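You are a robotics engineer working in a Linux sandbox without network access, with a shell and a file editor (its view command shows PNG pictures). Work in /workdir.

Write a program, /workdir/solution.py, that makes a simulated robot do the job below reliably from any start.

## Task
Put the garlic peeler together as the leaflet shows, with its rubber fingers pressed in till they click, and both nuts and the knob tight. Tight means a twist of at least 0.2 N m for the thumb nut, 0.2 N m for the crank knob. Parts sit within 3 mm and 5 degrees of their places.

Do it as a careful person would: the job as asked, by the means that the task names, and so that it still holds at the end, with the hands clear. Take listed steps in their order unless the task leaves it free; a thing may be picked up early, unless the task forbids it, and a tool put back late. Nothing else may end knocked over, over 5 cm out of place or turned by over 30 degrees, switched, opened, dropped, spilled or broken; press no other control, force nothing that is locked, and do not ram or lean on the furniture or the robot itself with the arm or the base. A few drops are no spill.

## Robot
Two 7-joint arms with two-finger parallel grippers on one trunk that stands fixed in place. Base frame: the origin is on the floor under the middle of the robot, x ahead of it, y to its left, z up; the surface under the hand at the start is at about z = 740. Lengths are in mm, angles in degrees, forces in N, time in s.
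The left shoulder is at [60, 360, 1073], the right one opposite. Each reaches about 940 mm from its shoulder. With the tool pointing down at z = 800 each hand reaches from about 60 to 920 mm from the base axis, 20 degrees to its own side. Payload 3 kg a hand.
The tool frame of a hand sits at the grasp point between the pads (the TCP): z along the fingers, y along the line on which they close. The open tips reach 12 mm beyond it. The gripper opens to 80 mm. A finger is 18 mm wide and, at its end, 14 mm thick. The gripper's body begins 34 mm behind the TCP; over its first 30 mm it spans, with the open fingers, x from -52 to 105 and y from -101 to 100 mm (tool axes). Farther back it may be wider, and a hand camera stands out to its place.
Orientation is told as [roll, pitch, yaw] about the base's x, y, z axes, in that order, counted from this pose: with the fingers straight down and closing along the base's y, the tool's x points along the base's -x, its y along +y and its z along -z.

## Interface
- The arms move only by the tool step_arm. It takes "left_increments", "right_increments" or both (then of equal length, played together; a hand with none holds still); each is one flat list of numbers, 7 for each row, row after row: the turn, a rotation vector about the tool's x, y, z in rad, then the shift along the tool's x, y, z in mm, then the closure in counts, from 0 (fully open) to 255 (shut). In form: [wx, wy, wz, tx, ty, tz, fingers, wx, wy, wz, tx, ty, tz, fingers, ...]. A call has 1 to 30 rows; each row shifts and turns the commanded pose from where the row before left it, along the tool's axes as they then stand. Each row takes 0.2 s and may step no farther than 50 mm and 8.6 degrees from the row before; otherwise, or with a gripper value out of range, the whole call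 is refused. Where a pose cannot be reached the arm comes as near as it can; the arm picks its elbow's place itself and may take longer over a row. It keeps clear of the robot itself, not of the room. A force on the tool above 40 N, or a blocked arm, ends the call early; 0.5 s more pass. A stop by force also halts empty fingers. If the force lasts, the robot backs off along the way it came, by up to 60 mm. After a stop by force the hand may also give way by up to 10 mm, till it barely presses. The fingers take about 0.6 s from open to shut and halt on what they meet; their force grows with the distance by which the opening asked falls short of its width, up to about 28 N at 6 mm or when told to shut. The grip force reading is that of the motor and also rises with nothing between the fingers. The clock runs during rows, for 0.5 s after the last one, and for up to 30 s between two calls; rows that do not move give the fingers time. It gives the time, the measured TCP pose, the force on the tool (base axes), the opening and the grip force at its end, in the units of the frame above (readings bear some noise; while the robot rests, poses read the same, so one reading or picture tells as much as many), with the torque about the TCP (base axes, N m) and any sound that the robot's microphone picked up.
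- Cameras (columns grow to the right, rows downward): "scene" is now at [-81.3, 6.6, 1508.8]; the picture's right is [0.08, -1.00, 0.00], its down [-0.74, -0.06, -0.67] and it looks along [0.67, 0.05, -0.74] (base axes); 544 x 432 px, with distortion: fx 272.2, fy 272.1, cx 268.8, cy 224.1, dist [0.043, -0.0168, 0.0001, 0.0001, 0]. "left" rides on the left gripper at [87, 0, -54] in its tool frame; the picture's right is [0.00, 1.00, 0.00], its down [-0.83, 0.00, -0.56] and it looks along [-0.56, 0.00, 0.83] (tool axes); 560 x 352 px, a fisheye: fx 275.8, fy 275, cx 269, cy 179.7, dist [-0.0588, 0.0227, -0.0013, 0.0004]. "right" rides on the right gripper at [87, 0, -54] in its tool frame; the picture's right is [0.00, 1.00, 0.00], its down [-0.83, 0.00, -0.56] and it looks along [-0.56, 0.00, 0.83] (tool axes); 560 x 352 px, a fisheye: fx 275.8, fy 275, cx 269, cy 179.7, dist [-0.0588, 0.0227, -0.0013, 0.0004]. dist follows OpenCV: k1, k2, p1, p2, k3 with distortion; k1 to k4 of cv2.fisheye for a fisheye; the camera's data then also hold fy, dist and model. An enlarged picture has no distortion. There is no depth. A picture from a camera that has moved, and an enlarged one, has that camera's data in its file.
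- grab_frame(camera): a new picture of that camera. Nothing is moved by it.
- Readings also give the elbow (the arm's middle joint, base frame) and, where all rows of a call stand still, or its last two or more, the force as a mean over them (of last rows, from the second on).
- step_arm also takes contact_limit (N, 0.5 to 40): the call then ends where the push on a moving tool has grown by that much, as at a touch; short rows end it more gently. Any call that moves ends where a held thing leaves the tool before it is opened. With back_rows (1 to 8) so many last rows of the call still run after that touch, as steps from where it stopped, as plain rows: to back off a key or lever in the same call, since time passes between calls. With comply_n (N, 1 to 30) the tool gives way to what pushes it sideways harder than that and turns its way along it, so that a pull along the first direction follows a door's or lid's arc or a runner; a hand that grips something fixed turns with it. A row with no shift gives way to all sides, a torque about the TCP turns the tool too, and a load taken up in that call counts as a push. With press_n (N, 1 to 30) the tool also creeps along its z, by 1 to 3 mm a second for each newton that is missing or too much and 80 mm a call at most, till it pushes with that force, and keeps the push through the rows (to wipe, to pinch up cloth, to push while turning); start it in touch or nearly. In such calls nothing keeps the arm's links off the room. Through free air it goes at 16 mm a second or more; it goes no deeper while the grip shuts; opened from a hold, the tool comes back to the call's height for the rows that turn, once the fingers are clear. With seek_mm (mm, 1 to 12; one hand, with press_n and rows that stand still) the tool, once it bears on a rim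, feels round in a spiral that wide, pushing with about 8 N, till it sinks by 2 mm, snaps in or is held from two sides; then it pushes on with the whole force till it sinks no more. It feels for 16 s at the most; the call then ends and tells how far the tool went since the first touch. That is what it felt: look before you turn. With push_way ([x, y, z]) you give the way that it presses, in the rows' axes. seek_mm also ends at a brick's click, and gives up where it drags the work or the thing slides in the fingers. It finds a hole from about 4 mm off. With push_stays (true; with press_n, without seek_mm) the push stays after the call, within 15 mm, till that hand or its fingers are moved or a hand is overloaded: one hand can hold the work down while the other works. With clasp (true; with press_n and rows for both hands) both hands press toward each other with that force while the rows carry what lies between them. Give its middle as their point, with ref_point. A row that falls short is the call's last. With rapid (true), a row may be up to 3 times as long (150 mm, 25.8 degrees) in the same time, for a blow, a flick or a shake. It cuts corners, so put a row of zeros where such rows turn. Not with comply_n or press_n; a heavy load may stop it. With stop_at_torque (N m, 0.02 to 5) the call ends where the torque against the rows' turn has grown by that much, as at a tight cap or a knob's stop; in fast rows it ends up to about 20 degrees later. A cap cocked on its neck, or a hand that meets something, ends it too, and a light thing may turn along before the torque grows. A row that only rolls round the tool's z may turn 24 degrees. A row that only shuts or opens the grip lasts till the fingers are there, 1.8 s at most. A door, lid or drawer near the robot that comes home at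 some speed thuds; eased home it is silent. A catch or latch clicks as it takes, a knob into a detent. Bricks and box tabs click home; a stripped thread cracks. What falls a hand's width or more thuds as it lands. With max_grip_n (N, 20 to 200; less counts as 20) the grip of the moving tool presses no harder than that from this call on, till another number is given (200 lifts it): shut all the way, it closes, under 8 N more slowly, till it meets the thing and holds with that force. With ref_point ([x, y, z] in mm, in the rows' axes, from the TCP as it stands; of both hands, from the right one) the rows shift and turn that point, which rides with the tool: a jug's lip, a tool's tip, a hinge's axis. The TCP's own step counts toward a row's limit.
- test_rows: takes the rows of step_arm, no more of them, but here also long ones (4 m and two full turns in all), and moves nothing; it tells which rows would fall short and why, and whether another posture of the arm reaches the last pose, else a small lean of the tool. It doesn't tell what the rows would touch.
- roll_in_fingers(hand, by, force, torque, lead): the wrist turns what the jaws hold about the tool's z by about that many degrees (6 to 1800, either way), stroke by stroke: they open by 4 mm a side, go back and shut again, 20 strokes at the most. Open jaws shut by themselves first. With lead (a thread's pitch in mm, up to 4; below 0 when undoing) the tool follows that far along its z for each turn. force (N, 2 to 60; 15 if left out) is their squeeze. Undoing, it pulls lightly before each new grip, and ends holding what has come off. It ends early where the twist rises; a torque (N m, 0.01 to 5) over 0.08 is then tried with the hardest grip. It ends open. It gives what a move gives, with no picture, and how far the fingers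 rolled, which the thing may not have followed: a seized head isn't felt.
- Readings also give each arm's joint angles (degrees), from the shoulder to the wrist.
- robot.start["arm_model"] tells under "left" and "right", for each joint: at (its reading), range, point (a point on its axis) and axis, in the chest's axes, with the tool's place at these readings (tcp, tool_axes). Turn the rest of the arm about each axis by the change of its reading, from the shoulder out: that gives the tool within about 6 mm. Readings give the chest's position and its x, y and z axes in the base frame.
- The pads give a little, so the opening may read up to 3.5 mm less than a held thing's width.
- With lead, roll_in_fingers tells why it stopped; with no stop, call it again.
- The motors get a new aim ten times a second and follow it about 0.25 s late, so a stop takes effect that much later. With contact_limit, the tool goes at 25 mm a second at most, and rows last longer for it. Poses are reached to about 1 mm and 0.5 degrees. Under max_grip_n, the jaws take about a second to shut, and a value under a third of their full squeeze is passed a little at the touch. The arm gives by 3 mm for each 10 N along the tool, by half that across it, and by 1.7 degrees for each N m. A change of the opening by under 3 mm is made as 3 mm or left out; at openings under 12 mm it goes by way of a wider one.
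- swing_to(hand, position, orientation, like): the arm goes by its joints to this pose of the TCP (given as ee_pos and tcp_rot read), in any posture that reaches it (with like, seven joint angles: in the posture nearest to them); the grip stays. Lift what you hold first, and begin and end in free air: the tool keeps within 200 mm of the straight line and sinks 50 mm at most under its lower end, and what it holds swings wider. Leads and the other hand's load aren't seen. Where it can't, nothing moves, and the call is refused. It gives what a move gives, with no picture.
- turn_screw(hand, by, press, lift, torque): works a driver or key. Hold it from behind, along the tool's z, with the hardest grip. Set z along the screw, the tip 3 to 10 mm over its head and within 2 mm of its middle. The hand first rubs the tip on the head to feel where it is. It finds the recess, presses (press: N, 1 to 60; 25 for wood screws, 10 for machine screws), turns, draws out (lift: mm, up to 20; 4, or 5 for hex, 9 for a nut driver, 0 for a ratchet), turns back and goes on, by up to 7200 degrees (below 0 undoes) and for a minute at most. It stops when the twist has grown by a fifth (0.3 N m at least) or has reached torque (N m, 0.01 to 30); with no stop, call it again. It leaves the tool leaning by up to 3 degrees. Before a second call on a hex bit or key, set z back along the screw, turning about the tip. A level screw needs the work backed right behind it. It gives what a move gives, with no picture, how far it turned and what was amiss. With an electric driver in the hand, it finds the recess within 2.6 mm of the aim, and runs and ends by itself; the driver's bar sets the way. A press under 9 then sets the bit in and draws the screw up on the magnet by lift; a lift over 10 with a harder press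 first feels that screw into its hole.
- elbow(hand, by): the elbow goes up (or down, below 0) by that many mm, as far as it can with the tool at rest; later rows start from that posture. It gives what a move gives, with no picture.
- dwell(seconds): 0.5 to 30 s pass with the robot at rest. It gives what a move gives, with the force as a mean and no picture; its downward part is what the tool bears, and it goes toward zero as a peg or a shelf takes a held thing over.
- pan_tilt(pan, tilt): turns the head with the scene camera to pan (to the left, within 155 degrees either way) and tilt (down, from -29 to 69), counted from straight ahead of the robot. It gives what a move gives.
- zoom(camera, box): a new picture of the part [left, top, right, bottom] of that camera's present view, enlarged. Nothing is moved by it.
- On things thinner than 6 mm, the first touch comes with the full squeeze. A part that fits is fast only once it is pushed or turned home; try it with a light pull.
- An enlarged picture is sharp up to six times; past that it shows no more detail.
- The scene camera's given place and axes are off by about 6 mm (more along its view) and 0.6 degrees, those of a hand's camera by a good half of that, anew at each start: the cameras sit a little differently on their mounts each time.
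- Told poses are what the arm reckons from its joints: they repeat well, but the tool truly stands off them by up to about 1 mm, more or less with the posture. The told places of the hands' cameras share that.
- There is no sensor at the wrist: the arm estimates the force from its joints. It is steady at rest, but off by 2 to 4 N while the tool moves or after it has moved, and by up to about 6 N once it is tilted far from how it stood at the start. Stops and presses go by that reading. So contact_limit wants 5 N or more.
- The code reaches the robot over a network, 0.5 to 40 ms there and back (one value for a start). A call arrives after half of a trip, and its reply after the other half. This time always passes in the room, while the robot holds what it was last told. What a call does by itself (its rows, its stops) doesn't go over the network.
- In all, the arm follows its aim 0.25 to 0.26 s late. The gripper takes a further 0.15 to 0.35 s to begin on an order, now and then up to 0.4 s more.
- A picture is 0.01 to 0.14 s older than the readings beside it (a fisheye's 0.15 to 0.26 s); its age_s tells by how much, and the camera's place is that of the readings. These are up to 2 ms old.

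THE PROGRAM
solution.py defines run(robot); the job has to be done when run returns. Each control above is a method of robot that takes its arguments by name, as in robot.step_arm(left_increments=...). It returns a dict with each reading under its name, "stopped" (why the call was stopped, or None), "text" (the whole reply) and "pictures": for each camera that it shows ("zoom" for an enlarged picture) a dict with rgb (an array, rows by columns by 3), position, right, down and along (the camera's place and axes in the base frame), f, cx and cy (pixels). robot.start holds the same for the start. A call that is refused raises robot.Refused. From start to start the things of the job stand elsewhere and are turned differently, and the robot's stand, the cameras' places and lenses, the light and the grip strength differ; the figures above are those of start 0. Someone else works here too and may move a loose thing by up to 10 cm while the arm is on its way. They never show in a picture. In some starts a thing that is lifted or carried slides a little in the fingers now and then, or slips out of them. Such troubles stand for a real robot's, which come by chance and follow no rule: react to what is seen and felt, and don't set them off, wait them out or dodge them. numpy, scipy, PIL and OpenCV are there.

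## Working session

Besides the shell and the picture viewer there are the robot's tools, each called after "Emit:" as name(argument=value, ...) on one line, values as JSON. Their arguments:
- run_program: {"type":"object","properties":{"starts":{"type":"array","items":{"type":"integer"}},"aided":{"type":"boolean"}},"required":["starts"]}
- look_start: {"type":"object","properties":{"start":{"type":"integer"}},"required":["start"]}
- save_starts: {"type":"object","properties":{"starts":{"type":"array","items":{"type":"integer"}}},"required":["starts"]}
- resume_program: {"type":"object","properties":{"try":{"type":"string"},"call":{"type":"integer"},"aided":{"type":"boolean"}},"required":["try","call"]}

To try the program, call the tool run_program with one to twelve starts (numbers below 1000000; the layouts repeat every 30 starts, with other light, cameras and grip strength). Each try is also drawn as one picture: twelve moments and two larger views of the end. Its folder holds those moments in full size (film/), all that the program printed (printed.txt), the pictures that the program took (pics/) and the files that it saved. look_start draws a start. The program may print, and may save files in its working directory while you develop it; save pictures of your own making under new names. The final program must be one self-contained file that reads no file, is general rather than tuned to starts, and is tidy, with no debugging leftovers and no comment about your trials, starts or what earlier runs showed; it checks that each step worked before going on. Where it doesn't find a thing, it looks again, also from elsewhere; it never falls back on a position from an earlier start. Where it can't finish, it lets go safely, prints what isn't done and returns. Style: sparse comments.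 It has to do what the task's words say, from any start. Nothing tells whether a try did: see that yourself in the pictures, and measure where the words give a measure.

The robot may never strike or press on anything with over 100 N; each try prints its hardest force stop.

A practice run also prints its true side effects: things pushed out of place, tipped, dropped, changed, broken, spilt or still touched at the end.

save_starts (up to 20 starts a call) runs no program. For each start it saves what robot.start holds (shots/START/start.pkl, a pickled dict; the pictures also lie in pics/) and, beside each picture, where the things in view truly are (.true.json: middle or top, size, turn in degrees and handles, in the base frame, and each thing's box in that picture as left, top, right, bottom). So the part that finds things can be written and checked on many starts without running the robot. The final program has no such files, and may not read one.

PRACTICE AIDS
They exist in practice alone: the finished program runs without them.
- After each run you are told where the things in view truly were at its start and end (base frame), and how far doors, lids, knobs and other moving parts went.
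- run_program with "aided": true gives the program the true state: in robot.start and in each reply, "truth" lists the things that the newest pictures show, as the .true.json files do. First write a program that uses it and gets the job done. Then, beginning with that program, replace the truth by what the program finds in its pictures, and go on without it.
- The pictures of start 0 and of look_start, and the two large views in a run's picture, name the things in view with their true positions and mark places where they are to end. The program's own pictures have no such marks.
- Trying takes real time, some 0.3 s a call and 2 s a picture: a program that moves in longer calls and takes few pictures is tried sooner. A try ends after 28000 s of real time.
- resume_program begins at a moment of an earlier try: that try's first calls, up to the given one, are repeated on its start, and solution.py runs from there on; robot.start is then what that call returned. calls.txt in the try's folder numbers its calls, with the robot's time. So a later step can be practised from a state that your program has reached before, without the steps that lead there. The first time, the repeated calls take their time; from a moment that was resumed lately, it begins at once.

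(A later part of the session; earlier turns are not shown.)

```bash
cd /workdir; for r in 011 018; do echo "--- $r"; cut -c1-220 runs/${r}_start0/log.txt | head -75; done
```

```text
--- 011
== step 8 shaft call 195 t 321 real 176
  #196 t330  l  p[471.3 -280.1 867.5] e[-0.1 -0.5 -2.5] F[-3 1 1] w26.2 [91 72 -63 65 61 75 -85] 
  [1] l spot shaft share 0.48 d[-1.   1.  -0.3] r[ 0.   0.  10.2] -> [ 489.5 -245.7  745.7] yaw -79.7 lean 0.0
  #198 t334  l  p[489.8 -245.7 860.0] e[0.3 0.0 0.3] F[-4 -1 1] w26.2  
  [2] l spot shaft share 0.69 d[-0.2 -0.5 -1. ] r[ 0.   0.  -1.7] -> [ 489.3 -246.2  744.8] yaw -141.4 lean 0.0
      both 0.59 d[-0.   0.1  0.1] -> [ 489.3 -246.2  744.8] yaw -141.2 lean 0.0
  #200 t336  l  p[489.0 -246.0 848.7] e[-0.3 0.2 -0.1] F[-5 0 2] w26.2  
  #201 t337  l  p[489.0 -246.0 848.7] e[-0.5 0.3 -0.3] F[-5 0 2] w26.2  
  #202 t338  l  p[489.5 -246.8 849.0] e[-0.3 -0.3 -0.1] F[-4 0 2] w26.2  
  #203 t339  l  p[489.5 -245.9 849.0] e[-0.1 0.0 0.1] F[-4 -1 2] w26.2  
  #204 t340  l  p[489.5 -245.8 848.9] e[0.1 0.4 0.1] F[-4 -1 2] w26.2  
  #205 t343  l {'contact_limit': 9} p[489.8 -246.3 804.2] e[0.4 -0.1 0.5] F[-2 -1 0] w26.2  
  #206 t344  l  p[489.9 -246.4 804.3] e[0.5 -0.2 0.6] F[-1 -1 1] w13.6  
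  #207 t345  l  p[489.9 -246.4 804.3] e[0.5 -0.2 0.6] F[-2 -1 0] w13.6  
  #208 t347  l  p[489.0 -246.6 829.1] e[-0.4 -0.4 0.4] F[0 0 -2] w13.6  
  #209 t348  l  p[489.2 -246.4 848.9] e[-0.2 -0.2 0.2] F[-1 -1 -2] w13.6  
  [3] l check_hold shaft share 0.74 d[-1.4  0.8 -0. ] r[0.5 1.5 1.3] -> [ 489.  -246.   789.4] yaw -142.5 lean 1.6
  #211 t352  l  p[715.5 88.9 893.5] e[0.7 -0.5 -0.5] F[-2 0 0] w13.6 [70 69 -72 85 68 74 -61] 
  [4] l spot rotor share 0.99 d[ 0.1 -0.5  0.1] r[-0.   0.   0.5] -> [710.8  96.3 763.5] yaw -83.4 lean 0.0
  #213 t354  l  p[709.4 97.1 873.0] e[-0.3 -0.1 0.2] F[-3 0 -1] w13.6  
  [5] l check_hold shaft share 0.74 d[0. 0. 0.] r[0.  0.  0.8] -> [710.8  96.2 813.4] yaw -84.2 lean 0.0
  #215 t356  l  p[709.5 97.1 872.6] e[-0.2 -0.1 -0.3] F[-3 0 -2] w13.6  
  #216 t357  l  p[710.3 97.6 861.5] e[0.6 0.4 0.5] F[-3 -1 -1] w13.3  
  #217 t358  l  p[709.2 97.2 860.9] e[0.0 0.1 0.4] F[-3 -1 -1] w13.3  
  #218 t360  l  p[710.2 97.7 860.8] e[0.5 0.2 0.3] F[-2 -1 -1] w13.3  
  #219 t361  l  p[709.2 97.2 861.4] e[-0.0 -0.1 0.7] F[-2 -1 0] w13.3  
  #220 t362  l  p[710.3 97.4 860.8] e[0.6 -0.3 0.5] F[-2 0 0] w13.3  
  #221 t364  l {'contact_limit': 9} p[709.8 97.3 857.0] e[0.1 -0.4 16.1] F[-3 -1 1] w13.3  stopped in row 7 (left hand): the force on the tool changed by as much as was asked; the commanded pose now lies on the row's lin
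shaft left 14.138635655011171 [-2.9, -1.1, 1.0]
  #222 t365  l  p[709.8 97.2 856.9] e[0.0 -0.1 -0.1] F[-2 -1 1] w27.3  
  #223 t366  l  p[710.2 97.6 876.9] e[0.4 0.3 -0.1] F[-2 -1 0] w27.3  
  #224 t367  l  p[710.3 97.0 917.1] e[0.5 -0.3 0.1] F[0 1 -1] w27.3  
  #225 t369  l  p[732.3 68.1 908.1] e[-0.7 0.1 -0.5] F[-1 1 0] w27.3  
  [6] l spot shaft share 0.65 d[0.  0.1 1.4] r[-0.   0.  -2.1] -> [710.8  96.4 785. ] yaw -85.5 lean 0.0
== step 9 drum call 226 t 369 real 231
Traceback (most recent call last):
  File "solution.py", line 1402, in run
    job.fit(STEPS[i])
    ~~~~~~~^^^^^^^^^^
  File "solution.py", line 1284, in fit
    arm, goal = self.fetch(kind)
                ~~~~~~~~~~^^^^^^
  File "solution.py", line 1238, in fetch
    self.set_aside(thing, lambda: self.planner(thing))
    ~~~~~~~~~~~~~~^^^^^^^^^^^^^^^^^^^^^^^^^^^^^^^^^^^^
  File "solution.py", line 1181, in set_aside
    raise Trouble(f'the {thing.kind} is out of reach')
<run_path>.Trouble: the drum is out of reach

--- 018
== step 9 drum call 226 t 369 real 0
  #227 t374 elbow l {'hand': 'left' 'by': 400} p[732.5 68.8 907.8] e[0.3 0.4 -0.3] F[0 0 1] w27.6 [41 44 -24 81 20 57 -38] 
  #228 t380  l  p[250.4 699.2 1101.3] e[0.4 -0.8 1.3] F[-1 1 0] w27.6 [-8 -43 -44 142 -30 74 -5] 
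  #229 t381 elbow r {'hand': 'right' 'by': 400} p[248.3 -699.3 1100.0] e[0.2 0.1 0.1] F[0 1 0] w28.0 [-163 68 124 139 -50 93 14] 
  #230 t387  r  p[643.0 -100.2 889.0] e[-0.9 -0.0 -0.8] F[0 2 0] w17.1 [2 71 61 58 -68 121 -13] 
  [1] r spot drum share 0.97 d[ 0.1 -0.1  0.9] r[-0. -0. -0.] -> [ 667.3 -199.4  741. ] yaw 2.8 lean 0.0
  #232 t390 elbow r {'hand': 'right' 'by': 400} p[642.9 -99.8 889.1] e[-1.0 0.4 -0.7] F[1 1 0] w17.1 [20 57 20 60 -35 106 -22] 
  #233 t392  r  p[607.6 -169.3 848.7] e[-0.0 -0.5 0.2] F[-1 2 2] w17.1  
  [2] r spot drum share 1.00 d[-0.1  0.6  0.1] r[ 0. -0. -0.] -> [ 667.3 -198.8  741.1] yaw 62.8 lean 0.0
      both 0.97 d[ 0.  -0.4 -0.2] -> [ 667.3 -199.2  740.8] yaw 62.8 lean 0.0
  #235 t393  r  p[607.8 -168.3 838.4] e[0.2 0.3 0.1] F[0 0 1] w17.1  
  #236 t396  r {'contact_limit': 9} p[607.8 -168.1 812.4] e[0.2 0.5 0.1] F[0 -1 2] w17.1  
  #237 t397  r  p[607.8 -168.1 812.5] e[0.2 0.5 0.2] F[0 0 2] w3.5  
  #238 t398  r  p[607.8 -168.1 812.5] e[0.2 0.5 0.2] F[0 0 2] w3.5  
  #239 t399  r  p[607.7 -168.3 837.4] e[0.1 0.3 0.1] F[0 2 -1] w3.5  
  #240 t401  r  p[608.1 -168.6 857.4] e[0.5 -0.0 0.1] F[1 1 1] w3.5  
  [3] r check_hold drum share 0.99 d[-0.7  0.9 -0. ] r[-0.4 -0.   0.8] -> [ 666.9 -200.4  785.6] yaw 61.9 lean 0.7
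  #242 t406  r  p[571.1 105.2 1006.8] e[-0.5 0.4 -0.4] F[2 1 -1] w3.5 [32 40 31 78 -59 91 -56] 
  [4] r spot base share 0.84 d[ 1.7 -0.2  0. ] r[ 0.  -0.  -0.1] -> [713.   96.6 739.6] yaw 96.9 lean 0.0
  #244 t408  r  p[660.1 56.8 953.4] e[0.0 0.0 -0.8] F[2 0 -1] w3.5  
  [5] r check_hold drum share 0.98 d[0.  0.1 0. ] r[ 0.  0. -0.] -> [713.2  96.1 881.4] yaw 127.1 lean 0.3
  #246 t410  r  p[660.1 56.5 954.1] e[-0.0 -0.4 -0.1] F[2 0 -2] w3.5  
  #247 t413  r  p[660.6 57.7 851.6] e[0.5 0.8 -0.1] F[1 0 1] w3.5 [29 56 23 72 -65 77 -54] 
  #248 t415  r  p[660.4 56.7 851.4] e[0.6 0.9 -0.1] F[1 1 0] w3.5  
  #249 t419  r {'contact_limit': 9} p[659.8 57.4 830.3] e[-0.0 1.6 1.5] F[-1 -2 3] w3.5  
drum left 0.39715557454599093 [-0.7, -2.4, 2.7]
  #250 t420  r  p[659.7 57.4 830.4] e[-0.1 1.6 1.6] F[2 -1 0] w17.5  
  #251 t421  r  p[660.1 56.5 848.9] e[0.3 0.7 0.1] F[1 1 -2] w17.5  
  #252 t423  r  p[659.8 57.2 888.8] e[-0.0 1.4 0.0] F[1 0 -1] w17.5  
  #253 t425  r  p[613.9 116.9 907.7] e[0.5 -0.1 -0.5] F[2 -1 1] w17.5  
  [6] r spot drum share 0.92 d[0.1 0.4 1.5] r[ 0. -0.  0.] -> [713.1  97.  759.6] yaw 126.9 lean 0.0
== step 10 bar call 254 t 425 real 76
  #255 t432  r  p[245.4 -697.6 1100.4] e[-4.6 2.4 0.4] F[1 0 0] w17.5 [-50 -30 -10 144 -5 66 -26] 
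  #256 t434  r  p[245.9 -697.7 1100.2] e[-4.1 2.3 0.2] F[1 0 0] w17.5  
  #257 t435  r  p[249.8 -699.9 1100.3] e[-0.2 0.1 0.3] F[0 0 0] w17.5  
  #258 t436 elbow l {'hand': 'left' 'by': 400} p[250.5 698.5 1101.4] e[0.5 -1.5 1.4] F[-1 -1 1] w27.6 [-33 -32 -24 143 -14 68 -19] 
  #259 t443  l  p[580.1 14.4 943.6] e[1.5 0.8 0.6] F[0 -1 0] w49.3 [22 28 16 99 -20 66 -35] 
  [7] l spot bar share 0.92 d[0.1 0.6 0.8] r[0.  0.  0.1] -> [578.3  18.6 752.8] yaw 97.0 lean 0.0
  #261 t445  l  p[580.2 -1.2 804.7] e[-0.6 0.0 0.4] F[-2 -2 1] w49.3  
  [8] l spot bar share 0.89 d[-0.2 -0.3 -0.2] r[-0. -0. -0.] -> [578.2  18.3 752.6] yaw -83.0 lean 0.0
      both 0.91 d[ 0.1  0.1 -0.1] -> [578.2  18.4 752.5] yaw -83.0 lean 0.0
  #263 t447  l  p[580.5 -1.6 793.9] e[-0.2 -0.2 -0.0] F[0 0 1] w49.3  
  #264 t449  l {'contact_limit': 9} p[580.8 -1.9 767.5] e[0.1 -0.5 -0.5] F[-1 0 0] w49.3  
  #265 t451  l  p[580.8 -2.0 767.6] e[0.1 -0.6 -0.4] F[-1 0 1] w37.8  
  #266 t452  l  p[580.8 -2.0 767.6] e[0.1 -0.6 -0.4] F[-1 0 0] w37.8  
  #267 t453  l  p[580.7 -1.4 792.4] e[0.0 0.0 -0.6] F[-1 0 -2] w37.8  
  #268 t455  l  p[580.9 -1.4 812.4] e[0.2 0.0 -0.6] F[-2 0 -3] w37.8  
  [9] l check_hold bar share 0.93 d[0.4 0.2 0.2] r[0.1 0.1 0.1] -> [578.5  19.6 797.2] yaw -83.0 lean 0.3
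  #270 t458  l  p[593.8 95.3 1061.4] e[0.7 -1.1 0.4] F[-2 -3 -5] w37.8 [16 15 16 100 -16 76 -46] 
  [10] l spot base share 0.84 d[-1.3  0.5 -0.4] r[-0.   0.   0.1] -> [711.6  97.  739.2] yaw 97.1 lean 0.0
  #272 t461  l  p[713.7 76.2 893.9] e[-0.4 -0.1 -0.4] F[-2 0 -1] w37.8  
  [11] l check_hold bar share 0.90 d[-0.1  0.1  0.1] r[ 0.1  0.  -0. ] -> [711.6  96.9 878.9] yaw -83.0 lean 0.4
  #274 t462  l  p[713.8 76.3 894.3] e[-0.2 -0.0 -0.1] F[-2 0 -1] w37.8  
  #275 t464  l  p[714.1 76.2 874.7] e[0.1 -0.1 0.8] F[0 1 -1] w37.8  
  #276 t468  l {'contact_limit': 9} p[714.1 76.2 857.4] e[0.1 -0.1 13.3] F[-1 0 -1] w37.8  stopped in row 17 (left hand): the force on the tool changed by as much as was asked; the commanded pose now lies on the row's li
bar left 11.205807861219455 [-0.8, -0.1, -0.6]
  #277 t474  l {'press_n': 10 'seek_mm': 3 'push_way': [-0.2638730499653729 -0.0 0.9645574184577982]} p[713.9 76.7 847.4] e[-0.2 0.5 -10.0] F[0 -1 1] w37.8  the left tool went since the first touch: [-0.3 0.7 -10.1] | st
then [-0.12  0.53  1.21] 0.6069365034336097
  #278 t476  l  p[713.9 76.7 847.4] e[0.0 0.0 0.0] F[0 -1 0] w51.8  
  #279 t477  l  p[713.6 76.8 867.1] e[-0.3 0.1 -0.3] F[0 -2 -2] w51.8  
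  #280 t478  l  p[714.5 76.8 907.2] e[0.6 0.1 -0.2] F[-2 -1 -1] w51.8  
  #281 t480  l  p[711.5 91.5 1022.4] e[-0.6 -0.2 0.3] F[0 -1 0] w51.8  
  [12] l spot bar share 0.93 d[-0.1  0.3  1.6] r[-0.  -0.   0.1] -> [711.6  97.3 832.8] yaw -82.8 lean 0.0
== step 11 bush call 282 t 480 real 158
Traceback (most recent call last):
  File "solution.py", line 1446, in run
    job.fit(STEPS[i])
    ~~~~~~~^^^^^^^^^^
  File "solution.py", line 1464, in fit
    _fit(self,kind)
    ~~~~^^^^^^^^^^^
  File "solution.py", line 1318, in fit
    arm, goal = self.fetch(kind)
                ~~~~~~~~~~^^^^^^
  File "solution.py", line 1272, in fetch
```

```bash
cd /workdir; for r in 019 020; do echo "--- $r"; cut -c1-250 runs/${r}_start0/log.txt | grep -v "^  #.* [lr]  p" | head -70; done; echo; cut -c1-250 runs/010_start0/log.txt | grep -v "^  #.* [lr]  p" | head -50
```

```text
--- 019
== step 9 drum call 226 t 369 real 0
  #227 t374 elbow l {'hand': 'left' 'by': 400} p[732.6 68.6 907.9] e[0.4 0.2 -0.2] F[0 0 0] w27.6 [41 44 -24 81 20 57 -38] 
  #229 t381 elbow r {'hand': 'right' 'by': 400} p[248.2 -699.1 1100.1] e[0.1 0.3 0.2] F[1 0 1] w28.0 [-163 68 124 139 -50 93 14] 
  [1] r spot drum share 0.97 d[0.  0.1 1.1] r[-0. -0.  0.] -> [ 667.2 -199.3  741.2] yaw 2.8 lean 0.0
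  #232 t390 elbow r {'hand': 'right' 'by': 400} p[642.7 -100.1 889.3] e[-1.2 0.1 -0.5] F[-1 0 2] w17.1 [20 56 19 61 -35 106 -22] 
  [2] r spot drum share 1.00 d[-0.2  0.1 -0.1] r[ 0. -0.  0.] -> [ 667.  -199.2  741.1] yaw 62.8 lean 0.0
      both 0.98 d[ 0.1 -0.   0. ] -> [ 667.1 -199.2  741.1] yaw 62.8 lean 0.0
  #239 t398  r {'contact_limit': 9} p[607.2 -169.0 812.4] e[-0.4 -0.4 0.2] F[1 1 2] w17.1  
  [3] r check_hold drum share 1.00 d[1.4 1.2 0.1] r[-0.5  0.1  0.3] -> [ 665.5 -200.7  786.5] yaw 62.2 lean 0.3
  [4] r spot base share 0.82 d[ 1.3 -0.3  0.2] r[ 0.  -0.  -0.1] -> [712.6  96.5 739.8] yaw 96.9 lean 0.0
  [5] r check_hold drum share 0.97 d[-1.3 -0.1  0. ] r[-0.4  0.1  0.9] -> [714.3  95.5 882.3] yaw 125.8 lean 0.4
  #252 t422  r {'contact_limit': 9} p[660.1 56.8 830.4] e[-0.2 -0.2 2.0] F[0 0 4] w3.5  
drum left 1.0404613913575531 [0.4, -0.3, 4.2]
  [6] r spot drum share 0.91 d[ 0.6 -0.1  0.9] r[ 0. -0. -0.] -> [713.2  96.4 759.2] yaw 126.9 lean 0.0
== step 10 bar call 257 t 427 real 69
  #260 t437 elbow l {'hand': 'left' 'by': 400} p[250.7 699.4 1101.6] e[0.7 -0.6 1.6] F[-1 0 0] w27.6 [-36 -32 -22 143 -12 68 -20] 
  [7] l spot bar share 0.92 d[-0.1  0.7  0.8] r[0.  0.  0.1] -> [578.2  18.8 752.8] yaw 97.0 lean 0.0
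  [8] l spot bar share 0.91 d[-0.  -0.4 -0.3] r[-0. -0. -0.] -> [578.1  18.4 752.5] yaw -83.0 lean 0.0
      both 0.90 d[ 0.   0.1 -0.1] -> [578.1  18.5 752.4] yaw -83.0 lean 0.0
  #267 t451  l {'contact_limit': 9} p[581.1 -0.9 767.5] e[0.2 0.4 0.0] F[-3 -2 0] w49.3  
  [9] l check_hold bar share 0.93 d[0.1 0.8 0.1] r[ 0.2  0.2 -0.2] -> [578.6  19.  796.9] yaw -82.8 lean 0.4
Traceback (most recent call last):
  File "solution.py", line 1446, in run
    job.fit(STEPS[i])
    ~~~~~~~^^^^^^^^^^
  File "solution.py", line 1464, in fit
    _fit(self,kind)
    ~~~~^^^^^^^^^^^
  File "solution.py", line 1321, in fit
    goal = self.sight_seat(arm, kind, goal)
  File "solution.py", line 1249, in sight_seat
    view = self.measure(arm, seat, tool)
  File "solution.py", line 1129, in measure
    arm.travel(viewpoint(arm, tool, thing, shape, thing.pose @ offset))
    ~~~~~~~~~~^^^^^^^^^^^^^^^^^^^^^^^^^^^^^^^^^^^^^^^^^^^^^^^^^^^^^^^^^
  File "solution.py", line 854, in travel
    if not self.play(path, 3):
           ~~~~~~~~~^^^^^^^^^
  File "solution.py", line 790, in play
    self.check_load()
    ~~~~~~~~~~~~~~~^^
  File "solution.py", line 798, in check_load
    raise Lost(thing, 'slipped out of the fingers')
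<run_path>.Lost: the bar slipped out of the fingers

--- 020
== step 11 bush call 282 t 477 real 113
  [1] l spot bush share 0.94 d[-0.3 -0.1 -0.1] r[-0. -0. -0.] -> [432.5 160.2 739.9] yaw -1.1 lean 0.0
  [2] l spot bush share 0.98 d[0.  0.5 0.1] r[-0.  0.  0.] -> [432.5 160.7 740. ] yaw -76.1 lean 0.0
      both 0.75 d[ 0.  -0.6 -0.5] -> [432.5 160.1 739.4] yaw -76.1 lean 0.0
  #291 t496  l {'contact_limit': 9} p[432.0 160.1 763.5] e[0.2 0.4 -0.2] F[-1 0 1] w39.5  
  [3] l check_hold bush share 1.00 d[ 0.3 -0.2 -0.4] r[ 0.  -0.1  0. ] -> [432.2 160.4 784.7] yaw -76.1 lean 0.0
  [4] l spot shaft share 0.92 d[-0.5 -0.4  0.7] r[-0.   0.   1.5] -> [711.2  96.6 785.8] yaw -83.9 lean 0.0
  [5] l check_hold bush share 1.00 d[ 0.1 -0.  -0. ] r[0.  0.1 0. ] -> [711.1  96.6 881. ] yaw -84.3 lean 0.1
  #303 t516  l {'contact_limit': 9} p[711.3 96.6 861.5] e[0.5 0.3 7.3] F[-2 -2 0] w26.9  stopped in row 23 (left hand): the force on the tool changed by as much as was asked; the commanded pose now lies on the row's line as far along as the tool got
bush left 5.557968006172587 [-2.3, -1.7, -0.4]
  #304 t528  l {'press_n': 10 'seek_mm': 3 'push_way': [-0.0 -0.00523596383141958 0.9999862922474269]} p[712.3 97.1 857.4] e[1.0 0.5 -4.1] F[-3 0 1] w26.9  the left tool went since the first touch: [1.0 0.6 -4.3] | stopped in row 3 (left hand): it sa
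then [1.09 0.49 1.46] 1.093516029542441
  [6] l spot bush share 0.96 d[0.7 0.6 1.6] r[-0.  0. -0.] -> [711.8  97.2 833.9] yaw -83.9 lean 0.0
== step 12 crank call 309 t 534 real 224
  [7] l spot crank share 0.74 d[-1.1 -1.2 -0. ] r[-0.   0.   0.3] -> [479.4 476.  740. ] yaw -112.0 lean 0.0
  [8] l spot crank share 0.67 d[-0.1 -0.4  0.3] r[-0.   0.   0.3] -> [479.1 475.6 740.3] yaw -111.7 lean 0.0
      both 0.57 d[ 0.1  0.5 -0.2] -> [479.3 476.1 740.1] yaw -111.8 lean 0.0
  #318 t548  l {'contact_limit': 9} p[478.5 473.1 753.4] e[-0.5 -0.5 -0.4] F[0 0 0] w37.1  
  [9] l check_hold crank share 0.60 d[-1.6  1.  -0.3] r[-0.1 -0.4 -1.4] -> [479.3 474.6 785.3] yaw -110.4 lean 0.0
  [10] l spot shaft share 0.88 d[ 0.4 -0.2  0.7] r[-0.   0.   0.6] -> [712.   96.8 785.8] yaw -83.3 lean 0.0
  [11] l check_hold crank share 0.78 d[ 0.7 -0.4  0.1] r[ 0.1 -2.9  2.1] -> [711.2  96.8 880.3] yaw -85.5 lean 2.8
  #331 t568  l {'contact_limit': 9} p[712.7 94.1 875.6] e[0.6 -0.6 13.0] F[-2 -1 2] w25.5  stopped in row 7 (left hand): the force on the tool changed by as much as was asked; the commanded pose now lies on the row's line as far along as the tool got
crank left 12.204562030383727 [-1.8, -0.7, 2.0]
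  #332 t572  l {'press_n': 10 'seek_mm': 3 'push_way': [-0.05930637357596162 -0.006968972078528154 0.998215501523312]} p[711.5 92.3 864.9] e[-1.2 -1.8 -10.7] F[0 -2 2] w25.5  the left tool went since the first touch: [-0.8 -1.6 -10.5] | stopped in ro
then [-0.6  -2.36  1.5 ] 0.06477534173099303
  [12] l spot crank share 0.52 d[-0.4 -1.  -1.1] r[ 0. -0.  0.] -> [711.6  95.8 849.2] yaw -83.3 lean 0.0
== step 13 knob call 337 t 578 real 290
  [13] l spot knob share 0.87 d[-0.3 -0.5  0.2] r[0.  0.  3.4] -> [484.7  50.  740.2] yaw 23.7 lean 0.0
  [14] l spot knob share 0.85 d[ 0.3  0.3 -0.1] r[ 0.  0. -0.] -> [485.   50.4 740.1] yaw -36.4 lean 0.0
      both 0.57 d[-0.3 -0.3  0.1] -> [484.7  50.1 740.3] yaw -36.3 lean 0.0
  #345 t591  l {'contact_limit': 9} p[484.9 50.9 756.2] e[0.2 -0.1 -0.3] F[-1 -2 0] w39.5  
  [15] l check_hold knob share 0.95 d[ 0.6  1.1 -0.1] r[0.  0.2 0.1] -> [485.2  51.1 785.2] yaw -36.4 lean 0.6
  [16] l spot shaft share 0.72 d[-0.2 -1.1  0.5] r[ 0. -0.  0.] -> [711.5  96.  785.6] yaw -83.3 lean 0.0
  [17] l check_hold knob share 0.91 d[0. 0. 0.] r[ 0.  0. -0.] -> [711.6  95.9 882.3] yaw -83.4 lean 0.5
  #357 t606  l {'contact_limit': 9} p[711.5 95.8 885.8] e[0.3 0.1 11.4] F[-3 -2 3] w26.9  stopped in row 9 (left hand): the force on the tool changed by as much as was asked; the commanded pose now lies on the row's line as far along as the tool got
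knob left 9.8309253769404 [-2.6, -2.1, 2.8]
  #358 t669 roll_in_fingers l {'hand': 'left' 'by': 900 'force': 20 'torque': 0.35 'lead': 1.5} p[711.3 96.4 885.0] e[-0.2 0.6 -0.8] F[-3 -1 -1] w42.0 [7 40 18 90 -14 52 -55] fingers rolled: 900.0 | strokes: 7
None [0.2, -0.39, -0.07] [0.0, -0.8, -84.4]
  #359 t731 roll_in_fingers l {'hand': 'left' 'by': 900 'force': 20 'torque': 0.35 'lead': 1.5} p[710.7 96.0 885.9] e[-0.8 0.2 0.1] F[0 -2 0] w42.0 [8 40 17 90 -12 52 -56] fingers rolled: 900.0 | strokes: 7
None [0.15, -0.11, 0.0] [-0.5, -1.3, -84.4]
  #360 t794 roll_in_fingers l {'hand': 'left' 'by': 900 'force': 20 'torque': 0.35 'lead': 1.5} p[711.1 96.0 886.7] e[-0.4 0.2 0.9] F[-3 0 -2] w41.6 [8 40 16 89 -12 52 -56] fingers rolled: 900.0 | strokes: 7
None [-0.09, -0.41, -0.01] [-0.6, -1.1, -84.5]
  [18] l spot knob share 0.82 d[-0.7  1.2  5.2] r[ 0.  -0.   5.2] -> [710.7  97.2 865.3] yaw -78.1 lean 0.0

== step 2 finger call 97 t 159 real 123
  [1] r spot finger share 0.70 d[ 0.9 -0.4 -0.2] r[ 0.   0.  -1.2] -> [455.1 -36.4 747.7] yaw -46.0 lean 91.7
  [2] r spot finger share 0.33 d[ 1.  -0.7 -0.7] r[-0.  -0.   3.5] -> [484.1 -64.3 747.3] yaw 138.7 lean 91.7
  [3] r spot finger share 0.64 d[-0.7  0.5  1. ] r[ 0.  0. -0.] -> [454.4 -35.9 748.7] yaw -46.1 lean 91.7
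      both 0.62 d[ 0.6 -0.4 -0.7] -> [455.1 -36.3 748. ] yaw -46.3 lean 91.7
  #104 t178  r {'contact_limit': 9} p[463.1 -44.2 753.8] e[0.4 0.1 -0.1] F[1 0 1] w26.2  
  [4] r check_hold finger share 0.89 d[0.2 0.6 0. ] r[-0.1  0.4  1.7] -> [456.3 -36.  793.3] yaw -47.9 lean 92.1
  [5] r check_hold finger share 0.88 d[-0. -0.  0.] r[-0.1 -0.  -0. ] -> [469.2  -4.1 817.7] yaw 89.8 lean 47.3
  [6] l hand_over finger share 0.98 d[ 0.4 -0.4  0.2] r[-0.4  0.2  0. ] -> [468.9  -3.3 817.5] yaw 89.9 lean 47.1
  [7] l hand_over finger share 0.97 d[0.6 0.1 0.1] r[-0.1 -0.4  0. ] -> [469.1  -3.1 817.1] yaw 89.9 lean 47.4
      both 0.94 d[-0.9 -0.1  0.8] -> [468.9  -4.1 817. ] yaw 89.9 lean 46.7
  #122 t206  l {'contact_limit': 8} p[470.4 21.1 841.1] e[-0.1 -0.7 -0.4] F[-1 0 1] w28.0  
  [8] l check_hold finger share 0.97 d[0.1 0.9 0. ] r[-0.  -1.2 -0.2] -> [469.6  -3.6 816.7] yaw 90.2 lean 47.3
  [9] l spot rotor share 0.94 d[-0.3  0.1 -0.3] r[0. 0. 0.] -> [711.2  96.4 763.6] yaw -83.2 lean 0.0
  [10] l check_hold finger share 0.97 d[ 0.3 -0.   0. ] r[ 0.  -0.2  0.2] -> [748.4  80.1 779.3] yaw 116.8 lean 0.0
  #140 t233  l {'contact_limit': 30} p[749.5 78.7 799.4] e[0.8 0.1 7.3] F[-4 1 13] w12.9  heard: snap
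finger left -1.1737545910170866 [-3.7, 1.0, 13.2]
  [11] l spot finger share 0.85 d[-0.8  0.6  2.6] r[-0.   0.   0.3] -> [748.1  80.8 768.2] yaw 117.1 lean 0.0
== step 3 finger call 145 t 239 real 212
  [12] r spot finger share 0.73 d[-0.6  0.   0.2] r[-0.  -0.   0.8] -> [433.7  55.3 748.1] yaw 99.2 lean 91.7
  [13] r spot finger share 0.27 d[-0.8  0.3 -0.1] r[ 0.   0.  -4.6] -> [428.9  95.2 747.9] yaw -86.2 lean 91.7
  [14] r spot finger share 0.64 d[-0.1 -1.3  0.4] r[-0. -0.  0.] -> [433.5  54.1 748.6] yaw 99.2 lean 91.7
      both 0.51 d[ 0.1  1.4 -1.2] -> [433.6  55.5 747.4] yaw 99.4 lean 91.7
  #154 t262  r {'contact_limit': 9} p[432.1 66.2 752.9] e[0.2 -0.1 -0.1] F[-1 -2 3] w25.2  
  [15] r check_hold finger share 0.89 d[-1.3  0.1 -0.1] r[-0.  -0.1  0.1] -> [433.8  55.8 792.7] yaw 99.3 lean 91.7
  [16] r check_hold finger share 0.88 d[ 0.1  0.  -0. ] r[-0.  -0.1 -0.1] -> [470.1  -3.6 819.6] yaw 89.4 lean 46.5
  [17] l hand_over finger share 0.98 d[ 0.1 -0.9  0.7] r[ 0.1 -0.4 -0. ] -> [469.   -3.5 819.4] yaw 89.5 lean 46.9
  [18] l hand_over finger share 1.00 d[0.6 0.4 0. ] r[ 0.  -0.3 -0. ] -> [469.3  -3.2 819.1] yaw 89.5 lean 47.2
      both 0.79 d[-0.9 -0.2  0.7] -> [469.   -4.1 819. ] yaw 89.5 lean 46.7
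  #172 t287  l {'contact_limit': 8} p[469.0 21.1 842.6] e[0.2 0.0 0.1] F[-1 0 2] w29.0  
  [19] l check_hold finger share 0.99 d[0.6 0.1 0.1] r[ 0.1 -0.9  0.3] -> [469.   -3.9 818.8] yaw 89.1 lean 47.5
  [20] l spot rotor share 0.92 d[-0.5  0.4 -0.2] r[ 0.   0.  -0.7] -> [710.7  96.8 763.4] yaw -83.9 lean 0.0
  [21] l check_hold finger share 0.99 d[-0.1 -0.   0.1] r[ 0.  0. -0.] -> [744.7 121.7 779.7] yaw 76.5 lean 0.0
  #190 t314  l {'contact_limit': 30} p[745.1 121.9 799.3] e[2.1 1.1 7.1] F[0 4 14] w12.9  heard: snap
finger left -0.847133165364653 [-0.2, 3.5, 13.6]
  [22] l spot finger share 0.85 d[0.3 0.5 2.2] r[ -0.    0.  -13.9] -> [744.1 121.4 767.6] yaw 62.2 lean 0.0
```

```bash
cd /workdir; ls runs/020_start0 runs/020_start0/film | head -50; cat runs/020_start0/printed.txt | tail -5; tail -5 runs/020_start0/calls.txt; cut -c1-250 runs/009_start0/log.txt | grep -v "^  #.* [lr]  p" | head -60
```

```text
runs/020_start0:
calls.txt
film
film.png
log.txt
o
pics
printed.txt
solution.py
state11.json
state12.json
state13.json
state14.json

runs/020_start0/film:
00_369s.png
01_390s.png
02_413s.png
03_460s.png
04_485s.png
05_511s.png
06_540s.png
07_572s.png
08_603s.png
09_731s.png
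10_794s.png
11_799s.png
then [-0.6  -2.36  1.5 ] 0.06477534173099303
knob left 9.8309253769404 [-2.6, -2.1, 2.8]
None [0.2, -0.39, -0.07] [0.0, -0.8, -84.4]
None [0.15, -0.11, 0.0] [-0.5, -1.3, -84.4]
None [-0.09, -0.41, -0.01] [-0.6, -1.1, -84.5]
361 794.2 s step_arm
362 795.4 s step_arm
363 796.9 s step_arm
364 798.7 s step_arm
365 798.7 s zoomcut: runs/009_start0/log.txt: No such file or directory
```

```bash
cd /workdir; for r in 012 013 014 015 016 017; do echo "--- $r"; cut -c1-250 runs/${r}_start0/log.txt | grep -v "^  #.* [lr]  p" | grep -A14 "step 1[12] nut" | head -34; done
```

```text
--- 012
--- 013
== step 11 nut call 282 t 467 real 124
  [13] l spot nut share 0.44 d[-1.5  0.3  2.2] r[ 0.  -0.   1.8] -> [411.9 -38.2 742.2] yaw -7.0 lean 0.0
  [14] l spot nut share 0.46 d[-0.7  2.7  0.4] r[ 0.  -0.   0.1] -> [411.2 -35.5 742.6] yaw -67.0 lean 0.0
  #291 t482  l {'contact_limit': 9} p[411.1 -35.0 757.9] e[-0.4 0.4 0.5] F[-2 1 0] w36.8  
  [15] l check_hold nut share 0.31 d[-1.9  0.4  0. ] r[-0.   0.1  1.1] -> [412.4 -37.1 787.5] yaw -68.0 lean 0.0
Traceback (most recent call last):
  File "solution.py", line 1423, in run
    job.fit(STEPS[i])
    ~~~~~~~^^^^^^^^^^
  File "solution.py", line 1305, in fit
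    arm, goal = self.fetch(kind)
                ~~~~~~~~~~^^^^^^
  File "solution.py", line 1260, in fetch
    plan = self.take(thing, lambda: required(self.planner(thing), thing))
  File "solution.py", line 1151, in take
--- 014
== step 11 nut call 282 t 462 real 102
  [1] l spot nut share 0.81 d[-1.2 -0.2  0.1] r[0.  0.  1.9] -> [412.2 -38.7 740.1] yaw -6.9 lean 0.0
  [2] l spot nut share 0.80 d[0.1 0.3 0. ] r[-0.  -0.  -0.1] -> [412.4 -38.4 740.2] yaw -67.0 lean 0.0
      both 0.65 d[-0.1 -0.3 -0.3] -> [412.3 -38.7 739.9] yaw -66.9 lean 0.0
  #292 t478  l {'contact_limit': 9} p[413.0 -38.9 754.2] e[0.8 -0.0 -0.7] F[-2 -1 -1] w37.4  
  [3] l check_hold nut share 0.87 d[-0.1  0.8 -0.2] r[ 0.1 -0.1  0.2] -> [412.5 -38.3 784.9] yaw -67.1 lean 0.3
  [4] l spot base share 0.74 d[-0.7 -0.8  0. ] r[-0.   0.  -0.1] -> [711.1  96.4 739.4] yaw 97.0 lean 0.0
  [5] l spot stud share 0.84 d[-0.1  0.4 -0.6] r[0. 0. 0.] -> [723.   -0.5 738.8] yaw 97.0 lean 0.0
  [6] l check_hold nut share 0.93 d[ 0.1  0.  -0. ] r[-0.  0. -0.] -> [723.7  -0.3 861.8] yaw -83.4 lean 0.0
  #310 t503  l {'contact_limit': 9} p[722.4 -1.0 863.9] e[0.2 -0.7 11.1] F[-2 -1 1] w26.9  stopped in row 8 (left hand): the force on the tool changed by as much as was asked; the commanded pose now lies on the row's line as far along as the tool got
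nut left 9.1253011536445 [-1.8, -1.4, 1.4]
  #311 t567 roll_in_fingers l {'hand': 'left' 'by': 1800 'force': 20 'torque': 0.3 'lead': 1.25} p[722.7 -1.0 861.8] e[0.3 0.0 -2.1] F[-3 1 1] w42.3 [6 57 34 70 -33 62 -190] fingers rolled: 1050.0 | strokes: 7
  #312 t628 roll_in_fingers l {'hand': 'left' 'by': 1800 'force': 20 'torque': 0.3 'lead': 1.25} p[722.8 -1.1 861.7] e[0.4 -0.1 -2.2] F[-2 -1 -1] w42.0 [5 58 36 70 -34 62 -190] fingers rolled: 900.0 | strokes: 6
  #313 t663 roll_in_fingers l {'hand': 'left' 'by': 1800 'force': 20 'torque': 0.3 'lead': 1.25} p[722.9 -1.5 861.3] e[0.5 -0.5 -2.6] F[-1 1 0] w42.3 [25 51 5 72 -4 56 -8] fingers rolled: 209.0 | strokes: 4 | stopped: the twist at the wrist rose to t
  [7] l spot nut share 0.76 d[-0.5 -0.1  1.6] r[0.  0.  1.1] -> [722.5  -0.6 842.3] yaw -81.9 lean 0.0
--- 015
--- 016
== step 11 nut call 278 t 467 real 124
Traceback (most recent call last):
  File "solution.py", line 1445, in run
    job.fit(STEPS[i])
    ~~~~~~~^^^^^^^^^^
  File "solution.py", line 1318, in fit
    arm, goal = self.fetch(kind)
                ~~~~~~~~~~^^^^^^
  File "solution.py", line 1272, in fetch
    self.set_aside(thing, lambda: self.planner(thing))
    ~~~~~~~~~~~~~~^^^^^^^^^^^^^^^^^^^^^^^^^^^^^^^^^^^^
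  File "solution.py", line 1215, in set_aside
    raise Trouble(f'the {thing.kind} is out of reach')
<run_path>.Trouble: the nut is out of reach

--- 017
== step 11 nut call 282 t 486 real 177
  [13] l spot nut share 0.80 d[-1.   0.1 -0.2] r[0.  0.  1.8] -> [412.4 -38.4 739.8] yaw -7.0 lean 0.0
  [14] l spot nut share 0.82 d[ 0.  -0.3  0.3] r[-0. -0. -0.] -> [412.4 -38.7 740.1] yaw -67.0 lean 0.0
      both 0.71 d[-0.1  0.4  0.4] -> [412.3 -38.3 740.4] yaw -67.1 lean 0.0
  #288 t497  l {'contact_limit': 9} p[412.4 -38.6 755.6] e[0.1 -0.3 -0.2] F[-2 0 1] w38.8  
  [15] l check_hold nut share 0.85 d[-0.3  0.2  0.1] r[ 0.  0. -0.] -> [412.5 -37.8 784.8] yaw -67.0 lean 0.3
  [16] l spot base share 0.71 d[-0.5 -0.5  0.1] r[-0.  0. -0.] -> [711.2  96.5 739.1] yaw 97.0 lean 0.0
  [17] l spot stud share 0.95 d[-0.4  0.3 -0.1] r[ 0.  0. -0.] -> [722.8  -0.4 739. ] yaw 97.0 lean 0.0
  [18] l check_hold nut share 0.86 d[-0.  0.  0.] r[ 0.  -0.   0.1] -> [722.9   0.1 863. ] yaw -83.0 lean 0.8
  #303 t519  l {'contact_limit': 9} p[722.6 -0.7 865.0] e[-0.1 -0.6 10.3] F[-2 -1 -1] w26.9  stopped in row 12 (left hand): the force on the tool changed by as much as was asked; the commanded pose now lies on the row's line as far along as the tool 
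nut left 8.694459249756278 [-2.0, -0.7, -1.2]
  #304 t581 roll_in_fingers l {'hand': 'left' 'by': 900 'force': 20 'torque': 0.35 'lead': 1.5} p[722.6 -1.3 863.6] e[0.0 -0.6 -1.4] F[0 -1 0] w42.0 [22 52 10 70 -8 59 -51] fingers rolled: 900.0 | strokes: 7
es: [-159.0, 73.3, 123.1, 138.1, -54.1, 97.9, 16.9]
right_elbow: [-186.0, -527.9, 1207.0]
chest position: [-0.1, 0.1, 1073.0]
--
== step 12 nut call 311 t 689 real 630
  [20] l spot nut share 0.88 d[ 0.  -0.1  0.2] r[ 0. -0. -2.] -> [708.9 -78.6 740.2] yaw 6.9 lean 0.0
  [21] l spot nut share 0.79 d[-0.6 -0.  -0.2] r[ 0. -0. -0.] -> [708.3 -78.6 740. ] yaw 66.9 lean 0.0
      both 0.55 d[ 0.6  0.1 -0.1] -> [708.9 -78.6 739.9] yaw 67.0 lean 0.0
  #318 t706  l {'contact_limit': 9} p[709.0 -78.3 755.6] e[0.1 0.3 0.2] F[0 1 -2] w39.2  
  [22] l check_hold nut share 0.95 d[ 1.   0.3 -0.3] r[-0.2 -0.1  0. ] -> [708.8 -78.5 785.1] yaw 67.0 lean 0.5
  [23] l spot base share 0.56 d[ 1.6 -1.1 -0.3] r[-0.   0.   0.7] -> [712.4  95.8 738.7] yaw 97.7 lean 0.0
  [24] l spot stud share 0.99 d[0.5 0.8 0.3] r[0. 0. 0.] -> [699.7 193.7 739. ] yaw 97.7 lean 0.0
  [25] l check_hold nut share 0.87 d[ 0.1 -0.   0. ] r[0.  0.  0.2] -> [699.4 194.4 862.8] yaw -82.2 lean 0.0
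  #335 t731  l {'contact_limit': 9} p[699.3 192.4 865.1] e[0.0 -0.6 10.2] F[1 0 0] w26.9  stopped in row 10 (left hand): the force on the tool changed by as much as was asked; the commanded pose now lies on the row's line as far along as the tool got
nut left 8.715843586977826 [1.0, -0.5, 0.0]
  #336 t793 roll_in_fingers l {'hand': 'left' 'by': 900 'force': 20 'torque': 0.35 'lead': 1.5} p[699.1 192.7 863.5] e[-0.2 0.3 -1.6] F[-2 0 -1] w42.0 [2 35 14 102 -12 44 -61] fingers rolled: 900.0 | strokes: 7
es: [-159.0, 73.3, 123.1, 138.1, -54.0, 97.8, 16.8]
right_elbow: [-186.0, -527.9, 1207.0]
chest position: [-0.1, 0.1, 1073.0]
```

```bash
cd /workdir; grep -n "roll_in\|strokes\|stopped\|spot nut" runs/014_start0/log.txt runs/017_start0/log.txt | cut -c1-420 | tail -30; cat /tmp/x2.py; cat /tmp/x1.py
```

```text
runs/014_start0/log.txt:30:  #310 t503  l {'contact_limit': 9} p[722.4 -1.0 863.9] e[0.2 -0.7 11.1] F[-2 -1 1] w26.9  stopped in row 8 (left hand): the force on the tool changed by as much as was asked; the commanded pose now lies on the row's line as far along as the tool got
runs/014_start0/log.txt:32:  #311 t567 roll_in_fingers l {'hand': 'left' 'by': 1800 'force': 20 'torque': 0.3 'lead': 1.25} p[722.7 -1.0 861.8] e[0.3 0.0 -2.1] F[-3 1 1] w42.3 [6 57 34 70 -33 62 -190] fingers rolled: 1050.0 | strokes: 7
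runs/014_start0/log.txt:33:  #312 t628 roll_in_fingers l {'hand': 'left' 'by': 1800 'force': 20 'torque': 0.3 'lead': 1.25} p[722.8 -1.1 861.7] e[0.4 -0.1 -2.2] F[-2 -1 -1] w42.0 [5 58 36 70 -34 62 -190] fingers rolled: 900.0 | strokes: 6
runs/014_start0/log.txt:34:  #313 t663 roll_in_fingers l {'hand': 'left' 'by': 1800 'force': 20 'torque': 0.3 'lead': 1.25} p[722.9 -1.5 861.3] e[0.5 -0.5 -2.6] F[-1 1 0] w42.3 [25 51 5 72 -4 56 -8] fingers rolled: 209.0 | strokes: 4 | stopped: the twist at the wrist rose to the torque asked for
runs/014_start0/log.txt:39:  [7] l spot nut share 0.76 d[-0.5 -0.1  1.6] r[0.  0.  1.1] -> [722.5  -0.6 842.3] yaw -81.9 lean 0.0
runs/017_start0/log.txt:24:  #248 t416  l {'contact_limit': 9} p[645.1 107.2 833.3] e[-1.7 0.2 7.1] F[-1 -2 2] w3.1  stopped in row 14 (left hand): the force on the tool changed by as much as was asked; the commanded pose now lies on the row's line as far along as the tool got
runs/017_start0/log.txt:56:  #276 t475  l {'contact_limit': 9} p[713.4 76.5 857.9] e[-0.2 0.1 12.6] F[-1 0 0] w37.8  stopped in row 15 (left hand): the force on the tool changed by as much as was asked; the commanded pose now lies on the row's line as far along as the tool got
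runs/017_start0/log.txt:58:  #277 t480  l {'press_n': 10 'seek_mm': 3 'push_way': [-0.25713279315469617 -0.0033732820289213597 0.9663701918275509]} p[713.4 77.5 847.8] e[0.0 1.0 -10.1] F[-1 0 -1] w37.8  the left tool went since the first touch: [-0.1 1.0 -10.1] | stopped in row 3 (left hand): it sank and bears again or is held from two sides; the commanded pose is now the measured one
runs/017_start0/log.txt:67:  [13] l spot nut share 0.80 d[-1.   0.1 -0.2] r[0.  0.  1.8] -> [412.4 -38.4 739.8] yaw -7.0 lean 0.0
runs/017_start0/log.txt:69:  [14] l spot nut share 0.82 d[ 0.  -0.3  0.3] r[-0. -0. -0.] -> [412.4 -38.7 740.1] yaw -67.0 lean 0.0
runs/017_start0/log.txt:87:  #303 t519  l {'contact_limit': 9} p[722.6 -0.7 865.0] e[-0.1 -0.6 10.3] F[-2 -1 -1] w26.9  stopped in row 12 (left hand): the force on the tool changed by as much as was asked; the commanded pose now lies on the row's line as far along as the tool got
runs/017_start0/log.txt:89:  #304 t581 roll_in_fingers l {'hand': 'left' 'by': 900 'force': 20 'torque': 0.35 'lead': 1.5} p[722.6 -1.3 863.6] e[0.0 -0.6 -1.4] F[0 -1 0] w42.0 [22 52 10 70 -8 59 -51] fingers rolled: 900.0 | strokes: 7
runs/017_start0/log.txt:96:strokes: 7 [0.15, -0.13, 0.01] [-0.9, -0.4, -83.0]
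runs/017_start0/log.txt:97:  #305 t644 roll_in_fingers l {'hand': 'left' 'by': 900 'force': 20 'torque': 0.35 'lead': 1.5} p[722.6 -1.1 861.9] e[0.0 -0.4 -3.1] F[-2 0 2] w42.0 [20 53 13 69 -10 60 -51] fingers rolled: 900.0 | strokes: 7
runs/017_start0/log.txt:104:strokes: 7 [-0.12, -0.29, 0.03] [-1.8, -0.5, -83.6]
runs/017_start0/log.txt:105:  #306 t684 roll_in_fingers l {'hand': 'left' 'by': 900 'force': 20 'torque': 0.35 'lead': 1.5} p[724.1 -0.8 862.4] e[1.5 -0.1 -2.6] F[-1 1 -1] w42.3 [11 56 26 67 -23 63 -130] fingers rolled: 439.0 | strokes: 5 | stopped: the twist at the wrist rose to the torque asked for
runs/017_start0/log.txt:111:strokes: 5
runs/017_start0/log.txt:112:stopped: the twist at the wrist rose to the torque asked for [-0.03, -0.2, 0.15] [-0.1, -2.0, -168.6]
runs/017_start0/log.txt:117:  [19] l spot nut share 0.69 d[-0.1  0.   1.1] r[  0.   -0.  -10.5] -> [722.6  -0.3 842.1] yaw -93.5 lean 0.0
runs/017_start0/log.txt:121:  [20] l spot nut share 0.88 d[ 0.  -0.1  0.2] r[ 0. -0. -2.] -> [708.9 -78.6 740.2] yaw 6.9 lean 0.0
runs/017_start0/log.txt:123:  [21] l spot nut share 0.79 d[-0.6 -0.  -0.2] r[ 0. -0. -0.] -> [708.3 -78.6 740. ] yaw 66.9 lean 0.0
runs/017_start0/log.txt:143:  #335 t731  l {'contact_limit': 9} p[699.3 192.4 865.1] e[0.0 -0.6 10.2] F[1 0 0] w26.9  stopped in row 10 (left hand): the force on the tool changed by as much as was asked; the commanded pose now lies on the row's line as far along as the tool got
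runs/017_start0/log.txt:145:  #336 t793 roll_in_fingers l {'hand': 'left' 'by': 900 'force': 20 'torque': 0.35 'lead': 1.5} p[699.1 192.7 863.5] e[-0.2 0.3 -1.6] F[-2 0 -1] w42.0 [2 35 14 102 -12 44 -61] fingers rolled: 900.0 | strokes: 7
runs/017_start0/log.txt:152:strokes: 7 [0.1, -0.41, 0.1] [0.9, 0.4, -83.0]
runs/017_start0/log.txt:153:  #337 t855 roll_in_fingers l {'hand': 'left' 'by': 900 'force': 20 'torque': 0.35 'lead': 1.5} p[699.0 193.5 862.8] e[-0.3 1.1 -2.3] F[-2 1 -1] w42.0 [1 35 15 102 -14 44 -60] fingers rolled: 900.0 | strokes: 7
runs/017_start0/log.txt:160:strokes: 7 [-0.1, -0.17, 0.06] [1.2, 0.3, -83.4]
runs/017_start0/log.txt:161:  #338 t895 roll_in_fingers l {'hand': 'left' 'by': 900 'force': 20 'torque': 0.35 'lead': 1.5} p[698.7 193.8 863.3] e[-0.6 1.4 -1.8] F[0 3 0] w42.3 [-18 40 36 101 -32 48 -165] fingers rolled: 470.0 | strokes: 5 | stopped: the twist at the wrist rose to the torque asked for
runs/017_start0/log.txt:167:strokes: 5
runs/017_start0/log.txt:168:stopped: the twist at the wrist rose to the torque asked for [-0.31, -0.21, -0.11] [-0.5, 1.1, 160.8]
runs/017_start0/log.txt:174:  [26] l spot nut share 0.77 d[-0.2  0.2  0.9] r[  0.   -0.  -11.8] -> [699.5 193.9 841.9] yaw -94.0 lean 0.0

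_goals=Assembly.goals
def goals(self,kind):
    if kind=='knob': return [self.first('shaft').pose@shift(z=74.5)@turn('z',65)]
    return _goals(self,kind)
Assembly.goals=goals
def fit(self,kind):
    arm, goal = self.fetch(kind)
    thing = arm.load
    seat, _, contact, clear = SEATS[kind]
    goal = self.sight_seat(arm, kind, goal)
    arm.travel(shift(z=clear) @ goal @ inv(arm.hold))
    self.check_hold(arm)
    arm.glide(shift(z=clear) @ goal @ inv(arm.hold))
    print('left',self.lower(arm, goal, contact))
    h=arm.other
    b=self.first('base').pose
    if b[1,0]*h.sign<0: b=b@turn('z',180)
    stop=b@shift(77,-27.5,144)@facing(180,-80)
    print('strain',h.strain(stop),h.strain(stop@shift(z=-110)),'room',self.clearance(stop,0),self.clearance(stop,0,[self.first('crank')]))
    h.counts=255
    h.travel(stop@shift(z=-110))
    print(h.read('joint angles'))
    h.slide(stop[:3,3]-h.pose[:3,3],8,contact_limit=8)
    print(h.pose[:3,3]-stop[:3,3],angle_between(h.pose,stop),h.read('joint angles'))
    self.zoom(self.scene,(200,140),(340,250))
    self.robot.grab_frame(camera=h.side)
    arm.load=None
    for _ in range(5):
        self.call('roll_in_fingers', hand=arm.side, by=720, force=20, torque=0.35, lead=1.5)
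        print(self.reading['stopped'], arm.read('moment'), arm.read('tcp_rot'),h.read('force'),h.pose[:3,3]-stop[:3,3])
        self.robot.grab_frame(camera=h.side)
        if self.reading['stopped']: break
    arm.aim=arm.pose
    h.slide(-h.pose[:3,2]*110)
    h.park()
    self.let_go(arm, 44)
    thing.pose=goal; thing.fitted=True
    self.measure(arm, thing, arm.pose, 5)
Assembly.fit=fit

STEPS[11:13]=[]
_fit=Assembly.fit
def fit(self,kind):
    b=self.first('base'); b.pose=flat(*b.place[:2],739.6,bearing(b.pose[:,0]))
    Z=dict(pan=14,rotor=25,shaft=45.5,drum=18.5,bar=92,bush=92,crank=110,finger=27)
    for t in self.things:
        if t.fitted and t.kind in Z:
            t.pose=t.pose.copy(); t.pose[2,3]=739.6+Z[t.kind]
            if t.kind!='finger': t.pose[:2,3]=b.place[:2]
    _fit(self,kind)
Assembly.fit=fit
```

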